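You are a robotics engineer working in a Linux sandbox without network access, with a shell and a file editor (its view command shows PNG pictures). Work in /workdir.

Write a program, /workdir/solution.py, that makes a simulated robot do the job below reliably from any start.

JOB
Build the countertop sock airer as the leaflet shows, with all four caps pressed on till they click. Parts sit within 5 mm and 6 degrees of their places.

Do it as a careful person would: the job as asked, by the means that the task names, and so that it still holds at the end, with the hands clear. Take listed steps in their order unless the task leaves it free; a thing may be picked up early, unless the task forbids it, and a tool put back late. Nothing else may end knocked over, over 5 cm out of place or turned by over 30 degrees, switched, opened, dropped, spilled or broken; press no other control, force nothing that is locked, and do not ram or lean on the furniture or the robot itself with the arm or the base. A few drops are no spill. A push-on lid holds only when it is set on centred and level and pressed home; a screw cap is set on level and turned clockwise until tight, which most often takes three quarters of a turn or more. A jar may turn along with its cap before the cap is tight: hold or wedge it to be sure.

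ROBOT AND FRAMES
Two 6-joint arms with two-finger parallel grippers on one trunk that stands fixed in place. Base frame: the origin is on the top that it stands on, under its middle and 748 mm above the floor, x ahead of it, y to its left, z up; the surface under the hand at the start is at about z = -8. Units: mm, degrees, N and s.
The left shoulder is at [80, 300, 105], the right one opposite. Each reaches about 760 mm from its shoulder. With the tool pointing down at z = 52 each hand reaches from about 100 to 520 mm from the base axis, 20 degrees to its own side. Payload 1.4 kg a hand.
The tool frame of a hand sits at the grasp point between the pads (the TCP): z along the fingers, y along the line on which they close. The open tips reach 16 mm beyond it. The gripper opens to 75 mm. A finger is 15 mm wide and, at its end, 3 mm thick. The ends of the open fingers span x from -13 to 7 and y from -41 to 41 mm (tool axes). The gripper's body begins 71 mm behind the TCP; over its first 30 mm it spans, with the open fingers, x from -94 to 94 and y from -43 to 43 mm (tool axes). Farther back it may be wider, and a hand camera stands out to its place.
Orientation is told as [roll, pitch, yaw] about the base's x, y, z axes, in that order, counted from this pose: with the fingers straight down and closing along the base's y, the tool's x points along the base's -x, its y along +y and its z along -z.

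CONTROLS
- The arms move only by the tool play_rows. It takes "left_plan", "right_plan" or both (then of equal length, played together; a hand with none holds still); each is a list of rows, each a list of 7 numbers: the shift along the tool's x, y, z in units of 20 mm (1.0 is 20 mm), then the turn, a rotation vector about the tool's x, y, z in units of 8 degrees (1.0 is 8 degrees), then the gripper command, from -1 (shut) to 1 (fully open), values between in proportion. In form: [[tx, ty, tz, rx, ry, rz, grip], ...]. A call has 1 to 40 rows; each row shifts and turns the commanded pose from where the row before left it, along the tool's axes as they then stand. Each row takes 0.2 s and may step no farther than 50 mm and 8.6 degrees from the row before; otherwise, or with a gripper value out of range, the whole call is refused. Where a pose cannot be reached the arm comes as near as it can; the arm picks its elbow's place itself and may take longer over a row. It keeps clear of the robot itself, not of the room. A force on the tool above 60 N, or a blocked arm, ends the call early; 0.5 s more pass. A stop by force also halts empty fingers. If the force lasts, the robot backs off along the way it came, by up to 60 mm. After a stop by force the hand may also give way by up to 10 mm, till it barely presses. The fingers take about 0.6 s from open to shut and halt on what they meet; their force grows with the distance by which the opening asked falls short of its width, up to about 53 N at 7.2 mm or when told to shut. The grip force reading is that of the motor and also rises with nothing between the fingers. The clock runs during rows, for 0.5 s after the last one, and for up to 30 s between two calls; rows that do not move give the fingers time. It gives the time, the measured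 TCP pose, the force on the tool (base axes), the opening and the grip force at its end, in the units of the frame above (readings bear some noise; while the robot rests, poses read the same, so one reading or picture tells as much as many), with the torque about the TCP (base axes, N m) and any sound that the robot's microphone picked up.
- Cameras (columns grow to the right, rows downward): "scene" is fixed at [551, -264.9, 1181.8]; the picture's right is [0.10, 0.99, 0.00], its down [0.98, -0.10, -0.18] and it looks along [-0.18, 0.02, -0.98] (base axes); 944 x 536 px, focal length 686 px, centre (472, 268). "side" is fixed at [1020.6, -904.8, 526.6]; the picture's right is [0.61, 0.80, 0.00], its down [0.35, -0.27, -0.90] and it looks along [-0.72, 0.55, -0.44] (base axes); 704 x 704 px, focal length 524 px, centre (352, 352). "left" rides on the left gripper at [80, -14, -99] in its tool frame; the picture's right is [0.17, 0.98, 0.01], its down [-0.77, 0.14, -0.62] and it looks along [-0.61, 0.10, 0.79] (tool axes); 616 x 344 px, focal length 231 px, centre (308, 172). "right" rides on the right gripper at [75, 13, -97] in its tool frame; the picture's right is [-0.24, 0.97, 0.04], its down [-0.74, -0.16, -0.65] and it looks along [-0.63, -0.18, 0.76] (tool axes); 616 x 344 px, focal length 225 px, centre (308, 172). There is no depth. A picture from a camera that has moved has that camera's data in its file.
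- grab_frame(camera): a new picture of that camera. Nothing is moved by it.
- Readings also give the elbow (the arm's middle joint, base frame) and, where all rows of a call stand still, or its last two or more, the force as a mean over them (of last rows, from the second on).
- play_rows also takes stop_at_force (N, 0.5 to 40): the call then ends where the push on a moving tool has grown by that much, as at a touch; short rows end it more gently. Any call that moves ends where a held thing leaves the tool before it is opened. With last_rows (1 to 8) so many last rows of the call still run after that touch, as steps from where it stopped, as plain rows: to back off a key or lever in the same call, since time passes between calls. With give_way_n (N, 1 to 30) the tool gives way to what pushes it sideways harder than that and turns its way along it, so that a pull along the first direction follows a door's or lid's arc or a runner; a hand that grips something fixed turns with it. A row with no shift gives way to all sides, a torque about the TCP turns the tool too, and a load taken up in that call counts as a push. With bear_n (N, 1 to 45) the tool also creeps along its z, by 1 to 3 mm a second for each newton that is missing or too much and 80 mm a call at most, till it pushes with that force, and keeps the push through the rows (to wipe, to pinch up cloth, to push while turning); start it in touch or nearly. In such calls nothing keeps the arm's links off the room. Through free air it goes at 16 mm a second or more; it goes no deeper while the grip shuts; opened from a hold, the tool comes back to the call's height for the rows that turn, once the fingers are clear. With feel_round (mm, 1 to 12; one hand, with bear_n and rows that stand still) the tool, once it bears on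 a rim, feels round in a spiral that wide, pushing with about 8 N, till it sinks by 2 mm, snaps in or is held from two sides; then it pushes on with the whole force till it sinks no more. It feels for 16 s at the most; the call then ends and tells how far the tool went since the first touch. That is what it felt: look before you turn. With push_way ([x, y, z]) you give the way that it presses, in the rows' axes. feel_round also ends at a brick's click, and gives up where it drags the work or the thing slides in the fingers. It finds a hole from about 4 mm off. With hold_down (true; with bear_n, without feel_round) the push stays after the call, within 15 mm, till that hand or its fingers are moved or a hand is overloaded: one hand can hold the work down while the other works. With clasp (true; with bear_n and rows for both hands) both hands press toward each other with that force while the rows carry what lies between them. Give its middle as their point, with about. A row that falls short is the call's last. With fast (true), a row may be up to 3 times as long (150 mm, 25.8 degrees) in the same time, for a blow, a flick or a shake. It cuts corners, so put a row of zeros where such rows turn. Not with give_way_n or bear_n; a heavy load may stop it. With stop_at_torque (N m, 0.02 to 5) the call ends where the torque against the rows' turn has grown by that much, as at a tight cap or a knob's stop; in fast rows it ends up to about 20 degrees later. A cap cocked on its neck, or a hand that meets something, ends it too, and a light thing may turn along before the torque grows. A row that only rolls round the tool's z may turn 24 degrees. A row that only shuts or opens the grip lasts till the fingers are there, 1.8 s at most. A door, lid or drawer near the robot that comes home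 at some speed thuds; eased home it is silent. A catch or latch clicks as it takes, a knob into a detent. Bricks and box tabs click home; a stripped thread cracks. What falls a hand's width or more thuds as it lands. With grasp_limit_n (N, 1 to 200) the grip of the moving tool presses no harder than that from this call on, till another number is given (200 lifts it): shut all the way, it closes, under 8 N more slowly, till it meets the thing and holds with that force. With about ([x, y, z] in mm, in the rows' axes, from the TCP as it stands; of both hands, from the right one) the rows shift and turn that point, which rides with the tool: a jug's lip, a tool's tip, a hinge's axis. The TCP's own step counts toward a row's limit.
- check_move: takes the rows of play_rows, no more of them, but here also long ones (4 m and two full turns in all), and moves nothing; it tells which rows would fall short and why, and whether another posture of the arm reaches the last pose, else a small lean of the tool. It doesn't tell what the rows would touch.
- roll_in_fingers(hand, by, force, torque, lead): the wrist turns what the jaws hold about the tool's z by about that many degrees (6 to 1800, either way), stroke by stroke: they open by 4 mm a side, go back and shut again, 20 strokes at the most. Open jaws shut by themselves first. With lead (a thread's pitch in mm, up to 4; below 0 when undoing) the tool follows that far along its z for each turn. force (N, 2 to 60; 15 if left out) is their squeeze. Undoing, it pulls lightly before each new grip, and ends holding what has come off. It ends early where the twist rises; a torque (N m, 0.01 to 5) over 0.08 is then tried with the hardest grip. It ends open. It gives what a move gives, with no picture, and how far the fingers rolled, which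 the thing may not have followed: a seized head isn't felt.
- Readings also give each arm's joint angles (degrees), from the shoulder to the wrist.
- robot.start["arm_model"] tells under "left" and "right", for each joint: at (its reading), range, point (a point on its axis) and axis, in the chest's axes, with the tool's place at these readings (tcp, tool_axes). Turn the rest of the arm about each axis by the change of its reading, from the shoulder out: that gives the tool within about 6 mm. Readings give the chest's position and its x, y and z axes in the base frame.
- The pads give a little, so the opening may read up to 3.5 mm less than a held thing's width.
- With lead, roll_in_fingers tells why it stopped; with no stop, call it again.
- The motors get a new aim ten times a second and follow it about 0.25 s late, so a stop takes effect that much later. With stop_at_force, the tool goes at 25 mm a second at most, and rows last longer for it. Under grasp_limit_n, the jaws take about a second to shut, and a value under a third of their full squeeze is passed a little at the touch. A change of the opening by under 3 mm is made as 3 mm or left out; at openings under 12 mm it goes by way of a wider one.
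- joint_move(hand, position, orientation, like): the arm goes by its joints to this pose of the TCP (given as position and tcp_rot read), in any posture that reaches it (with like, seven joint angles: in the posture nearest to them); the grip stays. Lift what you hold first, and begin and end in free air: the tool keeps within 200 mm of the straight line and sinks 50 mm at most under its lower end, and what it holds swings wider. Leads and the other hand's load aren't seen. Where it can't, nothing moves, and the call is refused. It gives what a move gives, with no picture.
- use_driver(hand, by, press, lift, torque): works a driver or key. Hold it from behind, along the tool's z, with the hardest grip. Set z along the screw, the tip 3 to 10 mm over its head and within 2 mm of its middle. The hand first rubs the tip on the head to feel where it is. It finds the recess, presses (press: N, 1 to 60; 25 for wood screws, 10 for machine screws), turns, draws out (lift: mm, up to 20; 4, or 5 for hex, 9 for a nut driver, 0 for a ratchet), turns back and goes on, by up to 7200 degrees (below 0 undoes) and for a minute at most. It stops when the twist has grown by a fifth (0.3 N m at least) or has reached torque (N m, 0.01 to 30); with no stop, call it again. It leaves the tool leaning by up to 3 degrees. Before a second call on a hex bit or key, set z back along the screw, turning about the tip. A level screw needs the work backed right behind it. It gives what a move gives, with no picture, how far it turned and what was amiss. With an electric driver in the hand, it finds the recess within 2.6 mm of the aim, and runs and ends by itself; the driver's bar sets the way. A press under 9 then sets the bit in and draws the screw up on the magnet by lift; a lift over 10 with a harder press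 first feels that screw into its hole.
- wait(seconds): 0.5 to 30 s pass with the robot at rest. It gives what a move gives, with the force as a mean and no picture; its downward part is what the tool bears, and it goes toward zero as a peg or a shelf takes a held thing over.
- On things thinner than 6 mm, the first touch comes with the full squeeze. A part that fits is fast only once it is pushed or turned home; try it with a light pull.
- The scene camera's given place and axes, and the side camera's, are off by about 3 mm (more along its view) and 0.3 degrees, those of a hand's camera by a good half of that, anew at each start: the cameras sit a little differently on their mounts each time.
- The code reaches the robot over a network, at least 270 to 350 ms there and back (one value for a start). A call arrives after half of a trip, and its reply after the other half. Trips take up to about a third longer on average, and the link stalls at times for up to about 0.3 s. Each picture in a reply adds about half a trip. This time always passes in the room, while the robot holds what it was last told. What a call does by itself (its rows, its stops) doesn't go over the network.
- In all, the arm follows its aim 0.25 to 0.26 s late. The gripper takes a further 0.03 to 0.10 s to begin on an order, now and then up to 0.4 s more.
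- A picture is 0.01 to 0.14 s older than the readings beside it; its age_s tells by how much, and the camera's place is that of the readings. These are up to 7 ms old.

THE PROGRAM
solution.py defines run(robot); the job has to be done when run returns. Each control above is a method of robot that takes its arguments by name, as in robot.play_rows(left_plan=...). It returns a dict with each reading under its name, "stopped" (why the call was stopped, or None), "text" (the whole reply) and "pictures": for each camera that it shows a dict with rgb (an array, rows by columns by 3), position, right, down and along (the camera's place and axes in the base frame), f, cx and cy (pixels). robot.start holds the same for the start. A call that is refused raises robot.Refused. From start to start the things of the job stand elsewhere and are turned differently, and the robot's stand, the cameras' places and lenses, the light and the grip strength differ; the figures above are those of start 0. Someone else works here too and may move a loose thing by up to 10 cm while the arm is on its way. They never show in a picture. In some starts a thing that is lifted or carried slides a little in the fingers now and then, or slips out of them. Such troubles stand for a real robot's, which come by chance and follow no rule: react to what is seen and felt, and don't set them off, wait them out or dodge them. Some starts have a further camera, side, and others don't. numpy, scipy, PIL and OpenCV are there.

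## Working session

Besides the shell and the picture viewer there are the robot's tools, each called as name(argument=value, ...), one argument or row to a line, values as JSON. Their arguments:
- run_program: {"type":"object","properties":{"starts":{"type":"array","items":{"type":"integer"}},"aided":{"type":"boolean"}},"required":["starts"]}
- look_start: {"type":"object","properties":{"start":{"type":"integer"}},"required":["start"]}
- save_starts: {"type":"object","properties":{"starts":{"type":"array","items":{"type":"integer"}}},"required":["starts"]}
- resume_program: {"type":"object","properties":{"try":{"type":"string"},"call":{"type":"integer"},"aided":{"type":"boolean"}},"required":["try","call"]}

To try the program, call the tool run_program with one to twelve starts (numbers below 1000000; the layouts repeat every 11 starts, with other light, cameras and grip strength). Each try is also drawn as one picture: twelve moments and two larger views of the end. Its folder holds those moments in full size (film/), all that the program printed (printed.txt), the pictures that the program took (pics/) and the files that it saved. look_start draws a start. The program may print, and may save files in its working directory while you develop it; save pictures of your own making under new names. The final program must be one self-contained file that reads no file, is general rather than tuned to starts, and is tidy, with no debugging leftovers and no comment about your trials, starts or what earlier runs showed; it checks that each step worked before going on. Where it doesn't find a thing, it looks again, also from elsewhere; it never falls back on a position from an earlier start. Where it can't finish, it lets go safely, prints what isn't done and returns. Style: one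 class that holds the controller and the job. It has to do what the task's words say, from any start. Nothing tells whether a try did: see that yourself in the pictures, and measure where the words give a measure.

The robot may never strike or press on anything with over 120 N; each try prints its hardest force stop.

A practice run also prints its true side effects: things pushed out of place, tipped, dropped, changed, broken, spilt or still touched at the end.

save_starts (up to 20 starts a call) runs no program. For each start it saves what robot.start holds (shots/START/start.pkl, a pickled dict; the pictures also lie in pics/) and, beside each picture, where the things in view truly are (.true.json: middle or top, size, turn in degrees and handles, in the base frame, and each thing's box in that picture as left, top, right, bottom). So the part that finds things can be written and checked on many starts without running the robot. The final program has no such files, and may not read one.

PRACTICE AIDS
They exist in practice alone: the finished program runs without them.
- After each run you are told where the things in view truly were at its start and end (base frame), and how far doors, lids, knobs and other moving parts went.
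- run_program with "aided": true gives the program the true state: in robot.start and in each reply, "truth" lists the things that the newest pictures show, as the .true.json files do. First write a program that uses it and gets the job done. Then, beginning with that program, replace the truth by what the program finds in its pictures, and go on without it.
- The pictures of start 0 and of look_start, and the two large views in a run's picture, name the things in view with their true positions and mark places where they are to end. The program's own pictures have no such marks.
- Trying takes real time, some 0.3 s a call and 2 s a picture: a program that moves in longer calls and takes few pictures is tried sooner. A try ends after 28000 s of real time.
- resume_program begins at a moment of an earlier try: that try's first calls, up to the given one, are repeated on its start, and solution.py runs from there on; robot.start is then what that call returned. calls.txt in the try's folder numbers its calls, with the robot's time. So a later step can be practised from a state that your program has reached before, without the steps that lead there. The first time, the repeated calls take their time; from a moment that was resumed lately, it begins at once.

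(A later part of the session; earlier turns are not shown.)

```bash
cd /workdir && cat src/35_see* src/40_find*
```

```text
    # ------------------------------------------------------------------------ seeing

    def grab(self, camera):
        return self.make_view(camera, self.robot.grab_frame(camera=camera)["pictures"][camera])

    def make_view(self, camera, picture):
        view = Record(camera=camera, told=camera_pose(picture), focal=picture["f"],
                      centre=np.array([picture["cx"], picture["cy"]]) - 0.5,
                      rgb=np.asarray(picture["rgb"], np.float32), postures={})
        for arm in self.arms.values():
            joints = arm.joints
            if arm.name == camera:
                arm.pictures += 1
                arm.bracket = between(arm.bracket, inv(self.read_tool(arm)) @ view.told,
                                      1 / arm.pictures)
                joints = solve_joints(arm.side, view.told @ inv(arm.bracket))
            view.postures[arm.name] = joints
        view.features = colour_features(view.rgb, self.whites[camera])
        view.robot_depth = self.robot_depth(view)
        return view

    def robot_depth(self, view):
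        """Per pixel, the depth beyond which the robot or the picture's border hides things."""
        to_camera, patches = inv(self.eye(view)), []
        ring = np.array([turn("z", angle)[:3, 0] for angle in range(0, 360, 30)])
        for arm in self.arms.values():
            links = to_camera @ self.true_links(arm, view.postures[arm.name])
            pieces = gripper_pieces(self.reading[arm.name + "_grip_width"])
            patches += [carry(links[-1], piece) for piece in pieces]
            if arm.name != view.camera:
                for link, balls in [*LINK_BALLS.items(), (-1, self.camera_balls(arm))]:
                    patches += [carry(links[link], ball[:3]) + 1.15 * ball[3] * ring for ball in balls]
        depth = depth_map(view, patches)
        if view.camera in self.arms:
            depth = np.minimum(depth, HAND_CAMERA_RANGE)
        depth[[0, -1]] = depth[:, [0, -1]] = 0
        return cv2.erode(depth, np.ones((7, 7)))

    @staticmethod
    def camera_balls(arm):
        housing = carry(arm.bracket, [0, 0, -14])
        return np.vstack([beads((-16, 0, -120), housing, 8, 10), np.r_[housing, 18]])

    def outline(self, view, part, pose, size):
        """The points on the part's edges that show when it has this pose in the camera's frame."""
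        solids = sized(SOLIDS[part.kind], size)
        points, along, edges = edge_points(solids, inv(pose)[:3, 3], 1 / view.focal)
        seen = carry(pose, points)
        pixels = project(view, seen)
        normals = unit(project(view, carry(pose, points + 0.1 * along)) - pixels)[:, ::-1] * [-1, 1]
        sides = np.vstack([pixels - 0.25 * normals, pixels + 0.25 * normals])
        rays = unit(np.vstack([np.c_[(sides - view.centre) / view.focal, np.ones(len(sides))], seen]))
        depth, stuff, faces = cast_rays(solids, inv(pose)[:3, 3], rays @ pose[:3, :3])
        stuff[(stuff == WHITE) & (faces[:, 2] > 0)] = LIT_WHITE
        eye = self.eye(view)
        for other in self.parts:
            if other is not part:
                local = inv(self.pose(other, view=view)) @ eye
                shape, turned = sized(SOLIDS[other.kind], size), rays @ local[:3, :3].T
                low, high = bounds(shape)
                hull = np.r_[(low + high) / 2, (high - low) / 2, 0, ROOM][None]
                near = np.flatnonzero(cast_rays(hull, local[:3, 3], turned)[0] < depth)
                if len(near):
                    reach, made_of, facing = cast_rays(shape, local[:3, 3], turned[near])
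                    made_of[(made_of == WHITE) & (facing[:, 2] > 0)] = LIT_WHITE
                    first = reach < depth[near]
                    depth[near[first]], stuff[near[first]] = reach[first], made_of[first]
                    faces[near[first]] = 0
        stuff[np.isinf(depth)] = ROOM
        depth = np.minimum(depth, FAR).reshape(3, -1)
        stuff, faces = stuff.reshape(3, -1), faces.reshape(3, -1, 3)
        flat = (stuff[0] == stuff[1]) & (faces[0] == faces[1]).all(1)
        shows = (~flat & (depth[2] > norm(seen, axis=1) - 0.7) & (seen[:, 2] > 20)
                 & (seen[:, 2] < sample(view.robot_depth, pixels.round())))
        return Record(points=points[shows], seen=seen[shows], normals=normals[shows],
                      edges=edges[shows], contrasts=edge_contrasts(stuff[0, shows], stuff[1, shows]))

    def search(self, view, outlines, pose, doubts):
        """A coarse to fine random search for the twist of a pose, and the growth, that fit best."""
        seen, normals, contrasts = (np.vstack([getattr(outline, name) for outline in outlines])
                                    for name in ("seen", "normals", "contrasts"))
        chosen = self.random.permutation(len(seen))[:200]
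        points, normals, contrasts = carry(inv(pose), seen[chosen]), normals[chosen], contrasts[chosen]
        values, vectors = np.linalg.eigh(doubts)
        modes = vectors * np.sqrt(np.maximum(values, 0))

        def pixels_at(changes):
            poses = pose @ screw(changes)
            grown = points * (1 + changes[:, 6, None, None] / self.size)
            return project(view, grown @ poses[:, :3, :3].transpose(0, 2, 1) + poses[:, None, :3, 3])

        motion = (pixels_at(modes.T * 0.01) - project(view, seen[chosen])).reshape(7, -1) / 0.01
        mix, travel, _ = np.linalg.svd(motion / np.sqrt(len(points)), full_matrices=False)
        modes, level, seeds = modes @ mix, 1.3 * travel[0], np.zeros((1, 7))
        while level > 0.6:
            count = int(np.clip(200 * level, 400, 4000))
            tries = seeds[self.random.integers(len(seeds), size=count)]
            tries += self.random.normal(size=(count, 7)) * np.minimum(
                level / (travel + 1e-9), 1.3 if len(seeds) == 1 else 0.6)
            tries = np.vstack([seeds, tries])
            blur = np.clip(level / 6, 0.3, 5)
            features, step = cv2.GaussianBlur(view.features, (0, 0), blur), (blur + 0.7) * normals
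            pixels = pixels_at(tries @ modes.T)
            rises = sample(features, pixels + step) - sample(features, pixels - step)
            merit = edge_evidence(rises, contrasts).mean(1) - 0.003 * (tries ** 2).sum(1)
            seeds, level = tries[np.argsort(-merit)[:12]], level / 2
        return modes @ seeds[0]

    def match(self, view, part, company=()):
        """Fits a part to a view, within what is known already. None if too little of it shows.

        The parts in its company help to tell the right edges from the wrong ones.
        """
        to_camera = inv(self.eye(view))
        outlines = [self.outline(view, thing, to_camera @ self.pose(thing, view=view), self.size)
                    for thing in (part, *company)]
        if len(outlines[0].points) < 12:
            return None
        expected, slopes = self.sighting(view, part, self.state)
        # The eighth unknown is how far bright areas bleed into dark ones.
        doubts = np.diag([0] * 7 + [0.15 ** 2])
        doubts[:7, :7] = slopes @ self.covariance @ slopes.T
        change = np.r_[self.search(view, outlines, expected, doubts[:7, :7]), 0]
        for round_, reach in enumerate((1.6, 1.2, 1.0, 0.8, 0.8)):
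            pose, size = expected @ screw(change), self.size + change[6]
            if round_ in (0, 2):
                outline = self.outline(view, part, pose, size)
                if len(outline.points) < 12:
                    return None
                shape = outline.points / size
            points = shape * size
            pixels = project(view, carry(pose, points))
            offsets, strength = find_edges(view, outline, pixels, reach)
            offsets += change[7] * np.sign(strength)
            push = np.stack([((project(view, carry(pose, points + 0.01 * axis)) - pixels)
                              * outline.normals).sum(1) / 0.01 for axis in (X, Y, Z)], 1)
            rows = np.c_[push, np.radians(np.cross(points, push)), (push * shape).sum(1),
                         -np.sign(strength)]
            trust = ramp(np.abs(strength), 0, 12) / (1 + (offsets / (0.6 * reach)) ** 2) ** 2
            # The points of one edge share a good part of their error.
            weights = trust / (0.3 ** 2 + 0.15 ** 2 * np.bincount(outline.edges, trust)[outline.edges])
            information, pull = rows.T @ (rows * weights[:, None]), rows.T @ (weights * offsets)
            strain = np.linalg.solve(np.eye(8) + information @ doubts, pull + information @ change)
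            change = doubts @ strain
        bleed = information[:7, 7] / (information[7, 7] + 1 / doubts[7, 7])
        pull = pull[:7] - bleed * (pull[7] - change[7] / doubts[7, 7])
        information = information[:7, :7] - np.outer(bleed, information[7, :7])
        found = (strength != 0) * ramp(np.abs(offsets), 1.5, 0.5)
        support = support_of(outline, found)
        # The models aren't exact, so thin things seem nearer or farther, and from afar flat ones tilted.
        tilt = 1 if view.camera == "scene" and not part.doubts[3] else 0.03
        flaws = np.diag(np.square([0.05, 0.05, 0.05, tilt, tilt, 0.02, 0.002]))
        sight = points.mean(0) - inv(pose)[:3, 3]
        flaws[:3, :3] += np.outer(sight, sight) * 0.4 ** 2 / np.sqrt(np.linalg.det(np.cov(pixels.T) + np.eye(2)))
        trust = inv(np.eye(7) + information @ flaws) * ramp(support, 0.4, 0.75) ** 3
        return Record(pose=pose, size=size, outline=outline, found=found, support=support,
                      merit=support - 0.004 * change @ strain, information=trust @ information, pull=trust @ pull)

    def observe(self, view, part, suspect=None, company=()):
        """Updates from a part. True if it is seen, False if it is missing, None if it is hidden.

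        Where the fit is poor, it is tried whether the suspect, a part or an arm, has moved.
        """
        match = self.match(view, part, company)
        if match is None:
            return None
        if suspect and match.merit < 0.78:
            covariance = self.covariance.copy()
            self.stir(suspect, 4)
            moved = self.match(view, part, company)
            by_luck = (10 if part.seat else 4) / len(match.found)
            if moved and moved.merit > max(match.merit, ENOUGH_SUPPORT) + 0.06 + by_luck:
                match = moved
            else:
                self.covariance = covariance
        if match.support < ENOUGH_SUPPORT:
            return False
        self.absorb(view, part, match)
        part.lost = False
        return True

    def look(self, arm, parts, scene=None):
        """Observes parts with the fixed cameras and the hand's. Tells whether the last one is seen."""
        fixed = [scene or self.grab("scene"), *map(self.grab, self.lens_slots.keys() & {"side"})]
        close = self.grab(arm.name)
        # Over the white base, the hand's camera can't tell a rail's edges.
        in_hand = self.observe(close, arm.held, arm.held) if arm.held and arm.held.kind != "rail" else None
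        beside = [self.masked(view, [arm.held] if arm.held else []) for view in (*fixed, close)]
        for part in parts:
            if part is arm.held:
                seen, views = [in_hand], fixed
            else:
                seen, views = [], beside[:-1] if part.kind == "rail" and part.parent else beside
            for view in views:
                by_arm = any(seen) and (part is arm.held or view.camera == arm.name)
                seen.append(self.observe(view, part, arm if by_arm else part))
        return max(seen, key=[None, False, True].index)

    def register(self, view):
        """Learns a camera's errors from all the parts that it shows. False if they don't fit."""
        if (self.whites[view.camera] == 1).all():
            self.balance_white(view)
        marks = [part for part in self.parts if not part.lost and part.kind not in ("rail", "holder")]
        seen = [self.observe(view, part, self.arms.get(view.camera), () if number else marks[1:])
                for number, part in enumerate(marks)]
        return seen.count(True) > 2 * seen.count(False)

    def balance_white(self, view):
        """Takes the base's floor as white for this camera."""
        floor = corners(range(-90, 91, 15), range(-120, 121, 15), [SOCKET_FLOOR]) * self.size
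        seen = carry(inv(self.eye(view)) @ self.pose(self.base), floor)
        pixels = project(view, seen)
        colours = sample(view.rgb, pixels)
        usable = (seen[:, 2] < sample(view.robot_depth, pixels.round())) & (colours.max(1) < 250)
        if usable.sum() > 10:
            self.whites[view.camera] = np.median(unit(colours[usable]), axis=0) * np.sqrt(3)
            view.features = colour_features(view.rgb, self.whites[view.camera])


    # ------------------------------------------------------------------------ finding

    def part_boxes(self, part):
        pose = self.pose(part)
        return [(pose @ shift(*solid[:3]), solid[3:6])
                for solid in sized(SOLIDS[part.kind], self.size) if solid[7] != HOLE]

    def masked(self, view, parts):
        """A copy of a view in which those of some parts that aren't lost are blotted out."""
        to_camera = inv(self.eye(view))
        known = depth_map(view, [carry(to_camera @ pose, corners(*zip(-half, half)))
                                 for part in parts if not part.lost for pose, half in self.part_boxes(part)])
        return Record(**vars(view) | {"robot_depth": view.robot_depth * (cv2.erode(known, None) == FAR)})

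    def likeness(self, view, kind):
        """Maps of the table: how much it looks like a kind of part, and how that is turned."""
        def map_at(level):
            seen = carry(inv(self.eye(view)), TABLE_GRID + (self.table + level * self.size) * Z)
            pixels = project(view, seen).clip(-9, 9999)
            return (sample(view.features[..., LIES[kind].feature], pixels),
                    np.float32((seen[..., 2] > 20) & (seen[..., 2] < sample(view.robot_depth, pixels.round()))))

        posts = [part.anchor[:3, 3] for part in self.parts if part.parent is self.holder]
        scores, angles = np.zeros((2, *TABLE_GRID.shape[:2]))
        for angle, score in likeness_maps(kind, map_at, self.size, np.reshape(posts, (-1, 3))):
            angles[score > scores] = angle
            scores = np.maximum(score, scores)
        return scores, angles

    def guesses(self, view, kind, count):
        """The poses that look most like a kind of part, and didn't while all parts lay elsewhere."""
        lie = LIES[kind]
        alike = [part for part in self.parts[1:] if LIES[part.kind].feature == lie.feature]
        scores, angles = self.likeness(self.masked(view, alike), kind)
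        if self.backdrop:
            scores *= scores > cv2.dilate(self.likeness(self.backdrop, kind)[0], np.ones((5, 5))) + 0.2
        for _ in range(count):
            cell = np.unravel_index(scores.argmax(), scores.shape)
            if scores[cell] < lie.least_score:
                break
            place = shift(*TABLE_GRID[cell] + self.table * Z) @ turn("z", angles[cell])
            for way in (0, 180) if kind == "post" else (0,):
                yield scores[cell], place @ turn("z", way) @ shift(*lie.pose[:3, 3] * (self.size - 1)) @ lie.pose
            scores[(np.abs(carry(inv(place), TABLE_GRID)[..., :2]) < [0.8 * lie.length, 18]).all(2)] = 0

    def find(self, view, parts):
        """Looks all over a view for some lost parts of one kind."""
        def try_at(part, pose):
            self.attach(part, None, pose, LIES[part.kind].doubts)
            self.stir(part, 2)

        room = pack_boxes(self.room_boxes())
        before, finds = (self.state.copy(), self.covariance.copy(), dict(vars(parts[0]))), []
        for score, pose in list(self.guesses(view, parts[0].kind, len(parts) + 2)):
            try_at(parts[0], pose)
            match = least_gap(np.r_[pose[:3, 3] + 20 * Z, 0][None], room) > 0 and self.match(view, parts[0])
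            if match and match.support > 0.6:
                finds.append((score + match.support, pose, match))
        self.state, self.covariance = before[:2]
        vars(parts[0]).update(before[2])
        for part, (_, pose, match) in zip(parts, sorted(finds, key=lambda find: -find[0])):
            try_at(part, pose)
            self.absorb(view, part, match)
            part.lost = False

    def survey(self, view, kinds=tuple(LIES)):
        """Checks the loose parts against a view, and looks in it for those that are lost."""
        for kind in kinds:
            for part in self.loose(kind):
                self.stir(part, 0.3)
                if (view.camera == "scene" or part.lost) and self.observe(view, part, part) is False:
                    part.lost = True
            lost = [part for part in self.loose(kind) if part.lost]
            if lost and not (kind == "post" and self.holder.lost):
                self.find(view, lost)
```

```bash
cd /workdir && cat src/50_move* src/60_grasp*
```

```text
    # ------------------------------------------------------------------------ keeping clear

    def body_balls(self, arm, links, opening, loaded):
        """Balls that cover the arm's links, then its hand, camera and load."""
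        hand = [gripper_balls(round(opening)), self.camera_balls(arm)]
        if loaded and arm.held:
            balls = load_balls(arm.held.kind) * self.size
            hand.append(np.c_[carry(self.grip_pose(arm.held), balls[:, :3]), balls[:, 3]])
        return [np.c_[carry(links[link], balls[:, :3]), balls[:, 3]]
                for link, balls in [*LINK_BALLS.items(), (-1, np.vstack(hand))]]

    def room_boxes(self):
        """Boxes round the table, the walls and the robot's stand, and over the strip behind the parts."""
        self.rear = min([self.rear, *(carry(self.pose(part), end * RAIL_LENGTH / 2 * self.size * Z)[0] - 15
                                      for part in self.loose("rail") for end in (-1, 1) if not part.lost)])
        boxes = [*ROBOT_STAND, span((-999, 999), (-1500, 999), (-99, self.table)),
                 span((-999, -200), (-1500, 999), (0, 999)), span((-999, 999), (480, 999), (0, 999)),
                 span((-999, -60), (40, 999), (0, 240))]
        for front, edge in ((min(self.rear, 115), -405), (self.rear, -600)):
            boxes.append((shift(front, edge - 500) @ turn("y", -25) @ shift(-100, 0, 145), (100, 500, 145)))
        return boxes

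    def obstacles(self, arm, ignored=()):
        """Boxes round all that the arm could meet."""
        def counts(thing):
            return not any(thing is other for other in (arm, arm.held, *ignored))

        boxes = self.room_boxes() + [box for part in filter(counts, self.parts) for box in self.part_boxes(part)]
        for other in filter(counts, self.arms.values()):
            links = self.true_links(other, other.joints)
            hand = np.vstack([gripper_balls(round(other.opening)), self.camera_balls(other)])
            for link, balls in [*LINK_BALLS.items(), (-1, hand)]:
                pose, half = span(*zip((balls[:, :3] - balls[:, 3:]).min(0) - 10,
                                       (balls[:, :3] + balls[:, 3:]).max(0) + 10))
                boxes.append((links[link] @ pose, half))
        return pack_boxes(boxes)

    def clearance(self, arm, joints, boxes, opening=None, loaded=True):
        """The least gap between the arm in a posture and the boxes or its own upper arm."""
        links = self.true_links(arm, joints)
        opening = self.reading[arm.name + "_grip_width"] if opening is None else opening
        groups = self.body_balls(arm, links, opening, loaded)
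        upper_arm = pack_boxes([(links[1] @ shift(z=UPPER_ARM / 2), (30, 36, UPPER_ARM / 2))])
        return min(least_gap(np.vstack(groups[:-1])[5:], boxes), least_gap(groups[-1], boxes),
                   least_gap(groups[-1], upper_arm))

    def sweep(self, arm, start, end):
        """About how far any point of the hand or its load goes between two postures."""
        points = corners((-130, 130), [0], (-100, 100))
        stations = [carry(link_poses(arm.side, joints)[-1], points)
                    for joints in np.linspace(start, end, 4)]
        return norm(np.diff(stations, axis=0), axis=2).max(1).sum() + 1e-6

    def route(self, arm, goal):
        """Postures through which the arm gets to a goal in free air, or None."""
        boxes, margin = self.obstacles(arm), 18 if arm.calibrated else 35

        def is_free(start, end):
            length, gone = self.sweep(arm, start, end), 0
            first, last = (self.clearance(arm, joints, boxes) - 2 for joints in (start, end))
            while gone < length:
                gap = self.clearance(arm, start + (end - start) * gone / length, boxes)
                needed = min(margin, first + 0.1 * gone, last + 0.1 * (length - gone))
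                if gap < needed:
                    return False
                gone += gap - needed + 9
            return True

        if is_free(arm.joints, goal):
            return [goal]
        trees, routes = ([[arm.joints]], [[goal]]), []
        for attempt in range(1500):
            own, other = trees[attempt % 2], trees[1 - attempt % 2]
            stem = own[self.random.integers(len(own))] if attempt > 150 else own[0]
            via = stem[-1] + (other[0][0] - stem[-1]) * self.random.uniform(0, 0.6)
            via += self.random.uniform(0.2, 1 + attempt / 150) * self.random.normal(
                [0, -8, -10, 0, 0, 0], [8, 8, 10, 15, 10, 15])
            if joint_room(via) < 3 or self.clearance(arm, via, boxes) < margin + 2:
                continue
            if is_free(stem[-1], via):
                own.append(stem + [via])
                for branch in [other[0], *other[1:][-2:]]:
                    if is_free(via, branch[-1]):
                        routes.append((own[-1] + branch[::-1])[::1 - 2 * (attempt % 2)])
                        break
            if len(routes) >= 3 or (routes and attempt > 60):
                return min(routes, key=lambda way: sum(self.sweep(arm, *leg)
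                                                       for leg in zip(way, way[1:])))[1:]
        return None

    # ------------------------------------------------------------------------ moving

    def play(self, arm, poses, **options):
        """One row for each pose that the tool is to read. Returns why it stopped early, or None."""
        poses, rows = [self.read_tool(arm), *poses], []
        for before, after in zip(poses, poses[1:]):
            step = inv(before) @ after
            rows.append([*step[:3, 3] / 20, *rotation_of(step) / 8, 2 * arm.opening / FULL_OPENING - 1])
        for first in range(0, len(rows), 40):
            plan = {arm.name + "_plan": np.array(rows[first:first + 40]).tolist()}
            self.note_reading(self.robot.play_rows(**plan, **options))
            if self.reading["stopped"]:
                break
        return self.reading["stopped"]

    def set_grip(self, arm, opening, **options):
        arm.opening = float(np.clip(opening, 0, FULL_OPENING))
        self.play(arm, [self.read_tool(arm)], **options)

    def slide(self, arm, tool, pace=15, **options):
        """Moves the tool on a straight line to a true pose, by at most pace mm a row."""
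        joints = self.joints_for(arm, tool)
        trail = np.clip(arm.trail - (joints[0] - arm.joints[0]) / BACKLASH * 2, -1, 1)
        joints[0] += (arm.trail - trail) * self.state[arm.backlash_slots[0]]
        start, end = self.read_tool(arm), link_poses(arm.side, joints)[-1]
        step = inv(start) @ end
        count = int(max(norm(step[:3, 3]), 3 * norm(rotation_of(step))) / min(pace, 24)) + 1
        return self.play(arm, [between(start, end, (k + 1) / count) for k in range(count)], **options)

    def settle(self, arm, tool, tolerance, points=((0, 0, 0),), tries=5):
        """Corrects the tool's pose in free air till the given points on it are close enough."""
        for _ in range(tries):
            miss = (carry(self.tool(arm), points) - carry(tool, points)) * [1, 1, 0.5]
            if norm(miss, axis=1).max() < tolerance or self.slide(arm, tool):
                break

    def travel(self, arm, goal):
        """Takes the arm to a posture, round whatever is in the way. False if it didn't get there."""
        way = self.route(arm, goal)
        if way is None:
            return False
        postures = []
        for start, end in zip([arm.joints, *way], way):
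            count = int(max(self.sweep(arm, start, end) / 36, np.abs(end - start).sum() / 12)) + 1
            while True:
                poses = [link_poses(arm.side, joints)[-1] for joints in np.linspace(start, end, count + 1)]
                steps = [inv(before) @ after for before, after in zip(poses, poses[1:])]
                if all(norm(step[:3, 3]) < 45 and norm(rotation_of(step)) < 8 for step in steps):
                    break
                count += 1
            postures += poses[1:]
        return not self.play(arm, postures)

    def viewpoints(self, arm, target, distance, count=60):
        """Postures in free air from which the hand's camera has a clear look at a point."""
        boxes, found = self.obstacles(arm), []
        outward = heading(target - arm_root(arm.side)[:3, 3])
        for attempt in range(30 * count):
            aim = carry(arm.bracket, unit(np.array([0, -0.38, 1])) * (distance + 3 * attempt / count))
            swing, tilt, roll = self.random.uniform([-70, -10, -60], [70, 85, 60])
            tool = (shift(*target) @ turn("z", outward + swing) @ turn("y", -tilt) @ turn("z", roll)
                    @ TOOL_DOWN @ shift(*-aim))
            joints = self.rough_joints(arm, tool)
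            if joint_room(joints) > 4 and (self.clearance(arm, joints, boxes, FULL_OPENING)
                                           > (22 if arm.calibrated else 45)):
                found.append(joints)
                if len(found) == count:
                    break
        return found

    # ------------------------------------------------------------------------ picking up

    def leaflet_pose(self, seat):
        return self.pose(self.base) @ shift(*seat.place * self.size) @ seat.turn

    def seat_pose(self, seat):
        """Where a part has to go, as the parts below it really stand."""
        pose, traits = self.leaflet_pose(seat), TRAITS[seat.kind]
        ideal = carry(pose, traits.guides * self.size) + traits.depth * self.size * Z
        real = np.array([carry(self.pose(below.part) @ inv(self.leaflet_pose(below)), point)
                         for below, point in zip(seat.rests_on, ideal)])
        return (shift(*real.mean(0)) @ turn("z", heading(real[-1] - real[0]) - heading(ideal[-1] - ideal[0]))
                @ shift(*-ideal.mean(0)) @ pose)

    def way_in(self, arm, tool, boxes, opening):
        """From where the open hand best comes to a tool pose, and the least gap on that way."""
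        best = -np.inf, None
        for angle in (0, 25, -25, 50, -50):
            start = shift(*turn("y", angle)[:3, 2] * -BACK_OFF)
            postures = [self.joints_for(arm, between(tool, tool @ start, share)) for share in (0, 0.5, 1)]
            if joint_room(np.array(postures)).min() > 1.5:
                gap = min(self.clearance(arm, joints, boxes, opening, loaded=False) for joints in postures)
                if gap > best[0] + 0.5:
                    best = gap, start
                if gap > 5 or gap < -5:
                    break
        return best

    def plan_grasp(self, arm, part, source, target):
        """The best hold with which the arm can take a part in one pose and put it in another."""
        traits, boxes = TRAITS[part.kind], self.obstacles(arm, [part, *self.arms.values()])
        poses, costs = zip(*holds(part.kind, self.size))
        grips = symmetries(part.kind)[None] @ np.array(poses)[:, None]
        ends = []
        for pose, lift, gape, most_lean in ((source, LIFT, 14, 20),
                                            (target, traits.depth * self.size + HOVER, 6, 45)):
            tools = pose @ grips
            postures = self.rough_joints(arm, np.array([tools, shift(z=lift) @ tools]))
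            if part.kind == "cap" and pose is target:
                postures[0, ..., 3] += PRESS_ROOM
            room, lean = joint_room(postures).min(0), np.degrees(np.arcsin(np.abs(tools[..., 2, 1]).clip(0, 1)))
            merit = np.minimum(room, 10) / 2 - lean / 5 - awkwardness(postures[0])
            for joints in arm.mishaps:
                merit -= 4 * ramp(norm(postures[0] - joints, axis=-1), 40, 10)
            merit[(room < 2.5) | (lean > most_lean) | (tools[..., 2, 2] > -0.2)] = -np.inf
            ends.append(Record(tools=tools, merit=merit, opening=traits.width * self.size + gape, ways={}))
        # The gaps are slow to work out, so that is done only for the holds that lead.
        while True:
            totals = ends[0].merit.max(1) + ends[1].merit.max(1) - costs
            hold = totals.argmax()
            if totals[hold] == -np.inf:
                return None
            picks = [(hold, end.merit[hold].argmax()) for end in ends]
            for end, pick in zip(ends, picks):
                if pick not in end.ways:
                    gap, end.ways[pick] = self.way_in(arm, end.tools[pick], boxes, end.opening)
                    end.merit[pick] += min(gap - traits.gap, 0) if gap > 0.8 else -np.inf
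                    break
            else:
                return Record(arm=arm, part=part, merit=totals[hold], take=grips[picks[0]],
                              put=grips[picks[1]], way_in=ends[0].ways[picks[0]],
                              way_out=ends[1].ways[picks[1]], catches=0)

    def go_look(self, arm, target, distance, near):
        """Takes the hand's camera to see a point, in a posture like the given one."""
        postures = self.viewpoints(arm, target, distance)
        postures.sort(key=lambda joints: np.abs(joints - near).sum())
        there = any(self.travel(arm, joints) for joints in postures[:3])
        if there and arm.opening < FULL_OPENING:
            self.set_grip(arm, FULL_OPENING)
        return there

    def park(self, arm):
        goal = np.array(PARKED[arm.name], float)
        return np.abs(goal - arm.joints).max() < 3 or self.travel(arm, goal)

    def calibrate(self, arm):
        """Learns the arm's errors by looking at the parts from postures that differ widely."""
        visited, good = [], 0
        across = (110, -110) if arm.side > 0 else (150, 260)
        targets = carry(self.pose(self.base), corners((80, -80), across, [20]))
        for count in range(16):
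            postures = self.viewpoints(arm, targets[[0, 1, 3, 2][count % 4]], 200 if arm.calibrated else 270)
            if not postures:
                continue
            if good:
                joints = max(postures, key=lambda joints: norm(joints - visited, axis=1).min())
            else:
                joints = min(postures, key=lambda joints: norm(joints[3:] - arm.first_joints[3:]))
            visited.append(joints)
            if self.travel(arm, joints):
                if self.register(self.grab(arm.name)):
                    good += 1
                    arm.calibrated = good >= 3
                else:
                    self.survey(self.grab("scene"))
            if good == 8:
                break
        return arm.calibrated

    def take_over(self, arm):
        """Gets the other arm out of the way and this one ready for work."""
        return (all(self.park(other) for other in self.arms.values() if other is not arm)
                and (arm.calibrated or self.calibrate(arm)))

    def inspect(self, plan):
        """Takes a close look at a part, and at all else from afar. False if it isn't to be seen."""
        arm, grasp = plan.arm, self.pose(plan.part) @ plan.take
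        self.go_look(arm, grasp[:3, 3], 200, self.joints_for(arm, grasp @ plan.way_in))
        scene = self.grab("scene")
        self.survey(scene)
        return self.look(arm, [*self.frame_parts(), plan.part], scene)

    def pick(self, plan):
        """Grips a part and lifts it free. False if it isn't in the hand then."""
        arm, part = plan.arm, plan.part
        width = TRAITS[part.kind].width * self.size
        above = self.joints_for(arm, self.pose(part) @ plan.take @ plan.way_in)
        if self.clearance(arm, above, self.obstacles(arm)) < 12:
            self.set_grip(arm, width + 14)
        if not self.travel(arm, above):
            return False
        self.stir(part, 0.3)
        if self.look(arm, [part]) is False:
            return False
        grasp, arm.opening = self.pose(part) @ plan.take, width + 14
        self.settle(arm, grasp @ plan.way_in, 0, tries=1)
        if not (self.slide(arm, between(grasp @ plan.way_in, grasp, 0.5))
                or self.slide(arm, between(grasp @ plan.way_in, grasp, 0.9), 5, stop_at_force=10)):
            self.settle(arm, grasp, 0.8, tries=2)
            self.set_grip(arm, 0)
        if abs(self.reading[arm.name + "_grip_width"] - width + 1) > 3:
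            arm.mishaps.append(arm.joints)
            self.let_go(arm, width + 14, plan.way_in)
            return False
        self.take_in_hand(plan)
        if part.kind != "rail":
            self.observe(self.grab(arm.name), part)
        self.slide(arm, shift(z=LIFT) @ self.tool(arm), 8)
        return self.is_holding(arm)

    def take_in_hand(self, plan):
        """The fingers centre and square what they grip; along their faces it stays as it was."""
        tool, part = self.tool(plan.arm), plan.part
        part.origin = Record(kind=part.kind, parent=part.parent, doubts=part.doubts, vacant=True,
                             anchor=inv(self.pose(part.parent)) @ self.pose(part))
        self.places.append(part.origin)
        plan.arm.held, plan.arm.plan = part, plan
        offset = screw(twist_of(inv(tool) @ self.pose(part) @ plan.take) * [1, 0, 1, 0, 1, 0])
        self.attach(part, plan.arm, tool @ offset @ inv(plan.put), (1, 0.4, 1, 0.35, 0.7, 0.35), plan.put)
        part.doubts *= np.array([1, 0.3, 1, 0.15, 1, 0.15]) * (0.4 if part.kind == "cap" else 1)

    def place_pose(self, place):
        return self.pose(place.parent) @ place.anchor

    def note_at(self, part, place):
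        self.attach(part, place.parent, self.place_pose(place), place.doubts)
        place.vacant = False

    def is_holding(self, arm):
        """Whether a part is between the fingers. One that slipped out is first sought where it lay."""
        if arm.held and self.reading[arm.name + "_grip_width"] < 4:
            self.note_at(arm.held, arm.held.origin)
            arm.held.lost, arm.held = True, None
        return arm.held is not None

    def let_go(self, arm, opening, way_out):
        self.set_grip(arm, opening)
        arm.held = None
        self.slide(arm, self.tool(arm) @ way_out, 10)
```

```bash
cd /workdir && cat src/70_place* src/80_job* src/90_run*; cat exp/full.py exp/noside.py exp/aid.py; cat sm lg ov
```

```text
    # ------------------------------------------------------------------------ building in

    def frame_parts(self):
        """The parts that bear others, each after the one on which it rides."""
        return [seat.part for step in (0, 2, 4, 1) for seat in self.steps[step] if seat.part]

    def over_seat(self, plan, seat_pose, height):
        """The tool pose for a height over the seat. A bar slants, to meet one pin after the other."""
        slant = 1.4 * ramp(height, 3, 9) * np.sign(plan.put[0, 2]) * plan.part.kind.endswith("bar")
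        return shift(z=height) @ seat_pose @ turn("y", -slant) @ inv(self.grip_pose(plan.part))

    def aim(self, plan, seat):
        """Brings the held part over its seat and looks at both. False if it didn't get there."""
        arm, part = plan.arm, plan.part
        height = TRAITS[part.kind].depth * self.size + HOVER
        for aside in (0,) if part.kind in ("post", "rail") else (25, -25, 0):
            joints = self.joints_for(arm, self.over_seat(plan, self.seat_pose(seat), height + 5) @ shift(y=aside))
            if joint_room(joints) > 1:
                break
        if not (self.travel(arm, joints) and self.is_holding(arm)):
            return False
        self.stir(part)
        scene = self.grab("scene")
        self.survey(scene, ["base"])
        self.look(arm, [*self.frame_parts(), part], scene)
        goal = self.over_seat(plan, self.seat_pose(seat), height)
        if norm((goal - self.tool(arm))[:3, 3]) > 40 or self.slide(arm, goal):
            return False
        if aside:
            self.look(arm, [*self.frame_parts()[1:], part])
        return True

    def misses(self, part, target):
        """Where the points of a part that meet the parts below are, from where they belong."""
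        guides = TRAITS[part.kind].guides * self.size
        return carry(self.pose(part), guides) - carry(target, guides)

    def lower(self, plan, target):
        """Eases the held part down to a pose. Where it catches, it is raised a little and tried aside."""
        arm, part, engaged = plan.arm, plan.part, TRAITS[plan.part.kind].engaged * self.size
        tried, lag, forces = target, 0, []
        while (before := self.misses(part, target)[:, 2]).mean() > 0.8:
            guided = before.max() < engaged
            step = np.clip(before.min() - 2, 2.3, 8) if guided else 2.3
            goal = between(self.tool(arm), self.over_seat(plan, tried, before.mean()),
                           0 if guided and part.kind == "post" else 0.6)
            if self.slide(arm, shift(z=-step) @ goal, 4):
                return False
            after = self.misses(part, target)[:, 2]
            lag = 0.75 * lag + step - before.mean() + after.mean()
            forces.append(self.reading[arm.name + "_wrist_force"][2])
            push = forces[-1] - max(np.median(forces), 0)
            if after.max() < engaged:
                if lag > 3 or push > 8:
                    break
            elif lag > 3 or push > 2.8:
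                plan.catches += 1
                self.play(arm, [shift(z=lag + rise) @ self.read_tool(arm) for rise in (6, 4)])
                if plan.catches % 5 == 0:
                    return False
                reach, lag = 0.6 * np.sqrt(plan.catches), 0
                tried = shift(*reach * turn("z", 137.5 * plan.catches)[:3, 0]) @ target
                if part.kind == "post" and plan.catches > 2:
                    tried = tried @ turn("z", reach * (plan.catches % 3 - 1))
        return self.is_holding(arm)

    def press(self, arm):
        """Presses the held cap till it clicks. The soft joints are led on by as much as they give."""
        first = told = arm.joints
        levers, sag = gravity_torques(arm.side, link_poses(arm.side, first), np.eye(7)[6]), JOINT_SAG

        def lead(old, new, rows):
            start, end = (link_poses(arm.side, joints)[-1] for joints in (old, new))
            return self.play(arm, [self.read_tool(arm) @ inv(start) @ between(start, end, min(k / rows, 1))
                                   for k in range(1, rows + 3)])

        for _ in range(18):
            force = self.reading[arm.name + "_wrist_force"][2]
            if self.clicked or force > 47 or np.abs(arm.joints - first).max() > 7:
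                break
            joints, straight = arm.joints - sag * levers * force, link_poses(arm.side, first)[-1]
            straight[2, 3] = link_poses(arm.side, joints)[-1, 2, 3]
            earlier, told = told, (told + (JOINT_GIVE + sag) * levers * (6 if force < 30 else 3.5)
                                   + 0.7 * (solve_joints(arm.side, straight) - joints))
            if lead(earlier, told, 2):
                return self.clicked
        lead(told, first, 5)
        return self.clicked

    def sits(self, part, seat, height=6):
        misses = self.misses(part, self.seat_pose(seat))
        return norm(misses[:, :2], axis=1).max() < 6 and misses[:, 2].max() < height

    def is_home(self, plan, seat):
        """Presses a cap on; with other parts, looks whether they went in or only slid in the fingers."""
        if seat.kind == "cap":
            return self.press(plan.arm)
        self.stir(plan.part, 2)
        self.look(plan.arm, [plan.part])
        return self.sits(plan.part, seat, max(TRAITS[seat.kind].engaged, 7))

    def confirm(self, arm, part, seat):
        """Looks whether a part sits in a seat, and if so counts it to the frame."""
        below = [other.part for other in seat.rests_on]
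        for from_afar in (part.kind.endswith("bar"), True):
            self.attach(part, below[0].parent if below[1:] else below[0], self.seat_pose(seat),
                        TRAITS[part.kind].play)
            if from_afar:
                self.park(arm)
            seen = self.look(arm, [*self.frame_parts(), part])
            if seen and self.sits(part, seat):
                break
        else:
            if not seen:
                self.note_at(part, part.origin)
                part.lost = True
            return False
        part.seat, seat.part = seat, part
        if part.kind == "notched bar":
            for post in below:
                self.attach(post, part, self.pose(post), TRAITS["post"].play, shift(z=POST_SHOULDER * self.size))
                self.stir(post, 2)
        return True

    def fit(self, plan, seat):
        """Builds the held part in. If it won't go, it is put back."""
        arm, part, traits = plan.arm, plan.part, TRAITS[seat.kind]
        self.clicked = False
        for _ in range(6):
            if self.aim(plan, seat) and self.lower(plan, self.seat_pose(seat)) and self.is_home(plan, seat):
                self.let_go(arm, traits.width * self.size + 7, plan.way_out)
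            for thing in self.frame_parts():
                self.stir(thing)
            if not self.is_holding(arm):
                return self.confirm(arm, part, seat)
            rise = self.seat_pose(seat)[2, 3] + traits.depth * self.size + HOVER + 5 - self.pose(part)[2, 3]
            self.slide(arm, shift(z=np.clip(rise, 0, 60)) @ self.tool(arm), 6)
        arm.mishaps.append(arm.joints)
        self.put_down(plan, part.origin)
        return False

    def put_down(self, plan, place):
        """Puts the held part back where it was taken from, or in the place that was planned for."""
        arm, part = plan.arm, plan.part
        hold, way_out = (plan.take, plan.way_in) if place is part.origin else (plan.put, plan.way_out)

        def target():
            return self.place_pose(place) @ hold @ inv(plan.put)

        above = self.joints_for(arm, self.over_seat(plan, target(), LIFT))
        if any(self.travel(arm, above) for _ in range(3)):
            self.stir(part)
            self.look(arm, [self.base, part])
            self.lower(plan, target())
        else:
            self.slide(arm, shift(z=self.table - self.tool(arm)[2, 3]) @ self.tool(arm), 5, stop_at_force=6)
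        self.let_go(arm, TRAITS[part.kind].width * self.size + 7, way_out)
        self.note_at(part, place)

    # ------------------------------------------------------------------------ the job

    def hunt(self, kind):
        """Looks from ever other places till no part of a kind is lost any more."""
        for y in (None, 0, -620, -300, 180, -150, -450):
            arm = self.arms["left" if y and y > 0 else "right"]
            for other in self.arms.values():
                if y is None or other is not arm:
                    self.park(other)
            if y is not None and self.go_look(arm, np.array([310, y, 0]), 330, arm.first_joints):
                self.survey(self.grab(arm.name))
            self.survey(self.grab("scene"))
            if not any(part.lost or part.parent is self.holder and self.holder.lost for part in self.loose(kind)):
                return True
        return False

    def choose(self, seats):
        """The grasp and the seat to do next, such that the other seats can be filled too."""
        parts = [part for part in self.loose(seats[0].kind) if not part.lost]
        plans, merits = {}, np.full((len(seats), len(parts)), -1e3)
        for (row, seat), (column, part), arm in product(enumerate(seats), enumerate(parts), self.arms.values()):
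            if plan := self.plan_grasp(arm, part, self.pose(part), self.seat_pose(seat)):
                merit = plan.merit - 3 * part.failures * (row == 0)
                if merit > merits[row, column]:
                    plans[row, column], merits[row, column] = plan, merit
        for row, column in zip(*linear_sum_assignment(merits, maximize=True)):
            if (row, column) in plans:
                return plans[row, column], seats[row]
        return None, None

    def pass_on(self, seat, least_merit):
        """Moves a part that is hard to build in from where it is to a place that another has left."""
        places = [place for place in self.places if place.kind == seat.kind and place.vacant]
        for part, place, (giver, taker) in product(self.loose(seat.kind), places, permutations(self.arms.values())):
            stations = self.pose(part), self.place_pose(place), self.seat_pose(seat)
            plans = self.plan_grasp(giver, part, *stations[:2]), self.plan_grasp(taker, part, *stations[1:])
            if not part.lost and all(plan and plan.merit > least_merit for plan in plans):
                if plan := self.fetch(plans[0], stations[1]):
                    self.put_down(plan, place)
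                    part.failures, part.origin.vacant = 0, False
                return True
        return False

    def fetch(self, plan, target):
        """Looks closely at a part and picks it up. Returns the final plan, or None if that failed."""
        arm, part = plan.arm, plan.part
        if self.take_over(arm) and self.inspect(plan):
            plan = self.plan_grasp(arm, part, self.pose(part), target)
            if plan and self.pick(plan):
                return plan
        return None

    def add_part(self, seats):
        """Tries to fill one of some seats, and tells whether it did."""
        plan, seat = self.choose(seats)
        merit = plan.merit - 3 * plan.part.failures if plan else -np.inf
        if (merit < 0 and self.pass_on(seat or seats[0], merit + 3)) or not plan:
            return False
        final = self.fetch(plan, self.seat_pose(seat))
        if final and self.fit(final, seat):
            return True
        plan.part.failures += 1
        return False

    def open_seats(self):
        """The empty seats of the first unfinished step. Uncovered parts seen askew count as loose again."""
        for step, above in zip(self.steps[1:], [*self.steps[2:], []]):
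            for seat in step:
                covered = any(other.part and abs(other.place - seat.place)[1] < 1.5 * SOCKET_Y for other in above)
                if above and seat.part and not covered and not self.sits(seat.part, seat):
                    seat.part.seat, seat.part = None, None
            if seats := [seat for seat in step if not seat.part]:
                return seats
        return []

    def assemble(self):
        """Follows the leaflet, till all is built or one step has gone wrong too often."""
        failures = []
        while (seats := self.open_seats()) and failures.count(seats[0].kind) < 8:
            if not self.add_part(seats):
                failures.append(seats[0].kind)
                self.hunt(seats[0].kind)

    def begin(self):
        """Finds the base and the parts, and learns the right arm's errors."""
        first = self.make_view("scene", self.reading["pictures"]["scene"])
        for arm in self.arms.values():
            self.park(arm)
        view = self.grab("scene")
        self.survey(view, ["base"])
        if self.base.lost and not self.hunt("base"):
            return False
        for picture in (first, view):
            self.balance_white(picture)
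            self.survey(picture, list(LIES)[1:])
        if not any(part.lost for part in self.parts):
            self.backdrop = self.masked(view, self.parts)
        if "side" in self.lens_slots:
            self.register(self.grab("side"))
        return any([self.take_over(arm) for arm in self.arms.values()])

    def build(self):
        try:
            if self.begin():
                self.assemble()
        except self.robot.Refused as refusal:
            print("The robot refused a move:", refusal)
        for arm in self.arms.values():
            if self.is_holding(arm):
                self.put_down(arm.plan, arm.held.origin)
            self.park(arm)
        for step in self.steps:
            if missing := sum(not seat.part for seat in step):
                print(f"Not done: {missing} of {len(step)} {step[0].kind}s.")


def run(robot):
    AirerBuilder(robot).build()
def run(robot):
    b=Probe(Spy(robot))
    try: b.build()
    except TimeoutError: LOG('TIMEOUT')
    except Exception: LOG('CRASH',traceback.format_exc()); print('CRASH')
    b.grab('scene'); b.checkpoint('end'); LOG('END',b.robot.n,'t=%.0f'%b.reading['clock'],'cpu %.0f'%time.process_time(),[sum(bool(s.part) for s in st) for st in b.steps])
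_run=run
def run(robot):
    robot.start['pictures'].pop('side',None); _run(robot)
def truth_pose(t):
    n=t['name']; c=t['centre']; z=t['foot_top_z'][0]
    if 'rail' in n: return 'rail',shift(*c)@turn('z',t['yaw'])@turn('y',90)
    k='base' if 'base' in n else 'post' if 'bamboo' in n else 'cap' if 'cap' in n else 'notched bar' if 'notch' in n else 'clamp bar'
    return k,shift(c[0],c[1],z)@turn('z',t['yaw']-90)
#!/usr/bin/env python
# sm run-prefix : compact summary
import sys,glob,re
for pre in sys.argv[1:]:
  for d in sorted(glob.glob('/workdir/runs/'+(pre.replace('_','_start') if '_' in pre else pre+'_*'))):
    print('==',d.split('/')[-1]); line=''
    for l in open(d+'/log.txt'):
        l=re.sub(r"[,'()]|\.0\b",'',l.rstrip()).replace('notched bar','nb').replace('clamp bar','cb').replace('right','R').replace('left','L'); w=l.split()
        if w[2:3]==['hardest']: continue
        l=l.split(' hardest')[0].replace('leant on something up to','LEANT')
        if not w or l[0]==' ' and 'File' not in l or w[0] in('STEP','CAL') or w[0]=='FIND' and (int(w[1])==0 or int(w[1])<5 and 'lost' not in l) or w[0]=='CALIBRATE' and 'True' in l or w[0]=='PASS_ON' and 'False' in l: continue
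        if w[0]=='CHOOSE': line+=' |%s %s'%(w[1],''.join(w[4:7]))
        elif w[0]=='LOWER' and w[4]=='True': line+=' L'+w[3]
        elif w[0]=='LOWER': line+=' L@%s+%s!h%s'%(w[2],w[3],w[-1].strip(']') or w[-2])
        elif w[0]=='PRESS' and 'True' in l: line+=' P'
        elif w[0]=='EVENT' and l.endswith('snap'): line+=' snap'
        else: line+=' {'+l[:90]+'}'
    print(line[:1500])
#!/usr/bin/env python
# lg run from to [regex]
import sys,re
run=sys.argv[1].replace('_','_start'); a,b=int(sys.argv[2]),int(sys.argv[3]); n=0
for l in open(f'/workdir/runs/{run}/log.txt'):
    m=re.match(r'\s+(?:see )?(\d+) ',l)
    if m: n=int(m[1])
    if a<=n<=b and (len(sys.argv)<5 or re.search(sys.argv[4],l)): print(re.sub(r'\s+',' ',l.replace(',','')).replace('[ ','[').replace('. ',' ').replace('.0 ',' ').replace('-0 ','0 ').strip()[:170])
#!/usr/bin/env python
# ov scale run n n ... ; n may be n:x,y,w,h (crop in picture pixels) ; -n without points
import sys,cv2,os,pickle,numpy as np
sys.path.insert(0,'/workdir/exp'); from mont import mont
sc=float(sys.argv[1]); ims=[];L=[]
for a in sys.argv[2:]:
    if '_' in a: run=a if 'start' in a else a.replace('_','_start'); continue
    a,_,crop=a.partition(':'); plain=a[0]=='-'; a=abs(int(a))
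    while not os.path.exists(f'/workdir/runs/{run}/ck/v{a}.pkl') and a>0: a-=1
    im=cv2.imdecode(pickle.load(open(f'/workdir/runs/{run}/ck/v{a}.pkl','rb'))[1][1]['rgb'],1); h,w=im.shape[:2]
    x,y,w,h=eval(crop) if crop else (0,0,w,h); z=sc*616/w
    im=cv2.resize(im[y:y+h,x:x+w],None,fx=z,fy=z,interpolation=cv2.INTER_CUBIC if z>1 else cv2.INTER_AREA); f=f'/workdir/runs/{run}/ov/{a}.pts'
    if os.path.exists(f) and not plain:
        for u,v,g in np.fromfile(f,'f4').reshape(-1,3): cv2.circle(im,(int(((u-x+.5)*z-.5)*16),int(((v-y+.5)*z-.5)*16)),16 if z>1.5 else 6,(255,0,0) if g>.5 else (0,0,255),-1,cv2.LINE_AA,4)
    H=int(350*sc); im=np.pad(im,((0,H),(0,9),(0,0)))[:H,:int(616*sc)]
    ims.append(im[...,::-1]); L.append(run+':%d'%a)
mont(ims,min(len(ims),max(1,int(3.05/sc))),'m0',1,L)
```

```bash
cd /workdir && ls -t exp | head -30 && cat exp/dry.py exp/lib.py exp/ed.py && cat exp/t22.py | head -30; ls runs | tail -20; du -sh runs; df -h . | tail -1
```

```text
e30.py
t24.py
t23.py
t22.py
noside.py
full.py
probe.py
t21.py
fz.py
t20.py
dry.py
b4.py
b2.py
b3.py
e9.py
b1.py
held.py
t2.py
aid.py
ed.py
t12.py
lib.py
t11.py
t10.py
t9.py
a9.py
e8.py
e7.py
t8.py
t7.py
import sys,os,pickle,runpy
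sys.path.insert(0,'/workdir/exp'); from fake import Fake
st=pickle.load(open('/workdir/shots/%s/start.pkl'%sys.argv[1],'rb')); os.system('rm -rf /tmp/dry'); os.makedirs('/tmp/dry'); os.chdir('/tmp/dry')
g=runpy.run_path('/workdir/solution.py'); P=g['Probe']; P.checkpoint=lambda *a,**k:None
oo=P.observe; P.observe=lambda s,v,p,*a: oo(s,v,p,*a) if s.robot.n<5 else True
op=P.pick
def pick(s,plan): robot.width=lambda h:g['TRAITS'][plan.part.kind].width*s.size-.7; return op(s,plan)
P.pick=pick
pp=P.press; P.press=lambda s,*a: pp(s,*a) or True
robot=Fake(st); g['run'](robot)
import glob,pickle,time,json,sys
sys.path.insert(0,'/workdir/exp')
from mont import mont
_src=''.join(open(f).read() for f in sorted(glob.glob('/workdir/src/[0-8]*.py')))
open('/tmp/sol_all.py','w').write(_src)
exec(compile(_src,'/tmp/sol_all.py','exec'))
np.set_printoptions(precision=2,suppress=True,linewidth=170)
def overlay(view,ms,scale=2):
    im=cv2.resize(view.rgb.astype('u1'),None,fx=scale,fy=scale,interpolation=cv2.INTER_CUBIC)
    e=cv2.resize((view.robot_depth<1e4).astype('u1'),None,fx=scale,fy=scale); cs,_=cv2.findContours(e,cv2.RETR_LIST,cv2.CHAIN_APPROX_SIMPLE); cv2.drawContours(im,cs,-1,(255,255,0),1)
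    for m in ms:
        if m is None: continue
        for u,f in zip(project(view,carry(m.pose,m.outline.points)),m.found): cv2.circle(im,tuple((((u+.5)*scale-.5)*16).round().astype(int).tolist()),16,(0,0,255) if f>.5 else (255,0,0),-1,cv2.LINE_AA,4)
    return im
def truth_pose(t):
    n=t['name']; c=t['centre']; z=t['foot_top_z'][0]
    if 'rail' in n: return 'rail',shift(*c)@turn('z',t['yaw'])@turn('y',90)
    k='base' if 'base' in n else 'post' if 'bamboo' in n else 'cap' if 'cap' in n else 'notched bar' if 'notch' in n else 'clamp bar'
    return k,shift(c[0],c[1],z)@turn('z',t['yaw']-90)
exec(open('/workdir/exp/aid.py').read())
def load(run,n):
    st,(cam,p)=pickle.load(open(f'/workdir/runs/{run}/ck/v{n}.pkl','rb')); b=AirerBuilder.__new__(AirerBuilder); b.__dict__.update(st)
    p['rgb']=cv2.imdecode(p['rgb'],1)[...,::-1]; return b,b.make_view(cam,p)
def shot(n):
    st=pickle.load(open(f'/workdir/shots/{n}/start.pkl','rb')); tr=json.load(open(glob.glob(f'/workdir/shots/{n}/pics/*scene.true.json')[0]))
    return st,(tr if isinstance(tr,list) else tr['things'])
def sub(f,a,b,c=1):
    import glob
    f=glob.glob('/workdir/src/'+f+'*')[0] if f[0].isdigit() else f
    s=open(f).read(); assert a in s,(f,a); open(f,'w').write(s.replace(a,b,c))
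def cut(f,a,b,new):
    "replace from a up to (not including) b"
    import glob
    f=glob.glob('/workdir/src/'+f+'*')[0] if f[0].isdigit() else f
    s=open(f).read(); i=s.index(a); j=s.index(b,i) if b else len(s); open(f,'w').write(s[:i]+new+s[j:])
exec(open('/workdir/exp/lib.py').read())
def ck(run,n):
    st,_=pickle.load(open(f'/workdir/runs/{run}/ck/{n}.pkl','rb')); b=AirerBuilder.__new__(AirerBuilder); b.__dict__.update(st); return b
for run,n in (('023_start3',358),('023_start3',484),('023_start5',532),('023_start7',661),('023_start15',604),('023_start8',364)):
    b=ck(run,n); print(run,n,'table %.1f rear %.0f size %.3f'%(b.table,b.rear,b.size),'true table',[t['foot_top_z'] for t in b.truth if 'base' in t['name'] or 'rail' in t['name']][::5])
    print('   ',*[np.r_[b.pose(p)[:3,3],np.degrees(b.pose(p)[2,2])].round(1) for p in b.loose('rail')])
b=ck('023_start10',230); a=b.arms['right']
p=b.parts[6]; plan=b.plan_grasp(a,p,b.pose(p),b.seat_pose(b.steps[2][0]))
g=b.pose(p)@plan.take
for sh in (0,.25,.5,.75,1):
    j=b.joints_for(a,between(g@plan.way_in,g,sh)); L=link_poses(1,j); G=b.body_balls(a,L,34,False)
    up=pack_boxes([(L[1] @ shift(z=UPPER_ARM / 2), (30, 36, UPPER_ARM / 2))])
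    print(j.round(),L[-1,:3,3].round(),[round(float(least_gap(G[-1],pack_boxes([x])))) for x in ROBOT_STAND],[round(float(least_gap(np.vstack(G[1:-1]),pack_boxes([x])))) for x in ROBOT_STAND],least_gap(G[-1],up).round(),least_gap(G[2],up).round())
020_start3
020_start6
021_start12
021_start13
021_start15
021_start3
022_start0
022_start10
022_start15
022_start3
022_start5
022_start6
023_start10
023_start15
023_start3
023_start5
023_start7
023_start8
024_start1
sight.pkl
40G	runs
/dev/vda        252G   42G   40G  52% /
```

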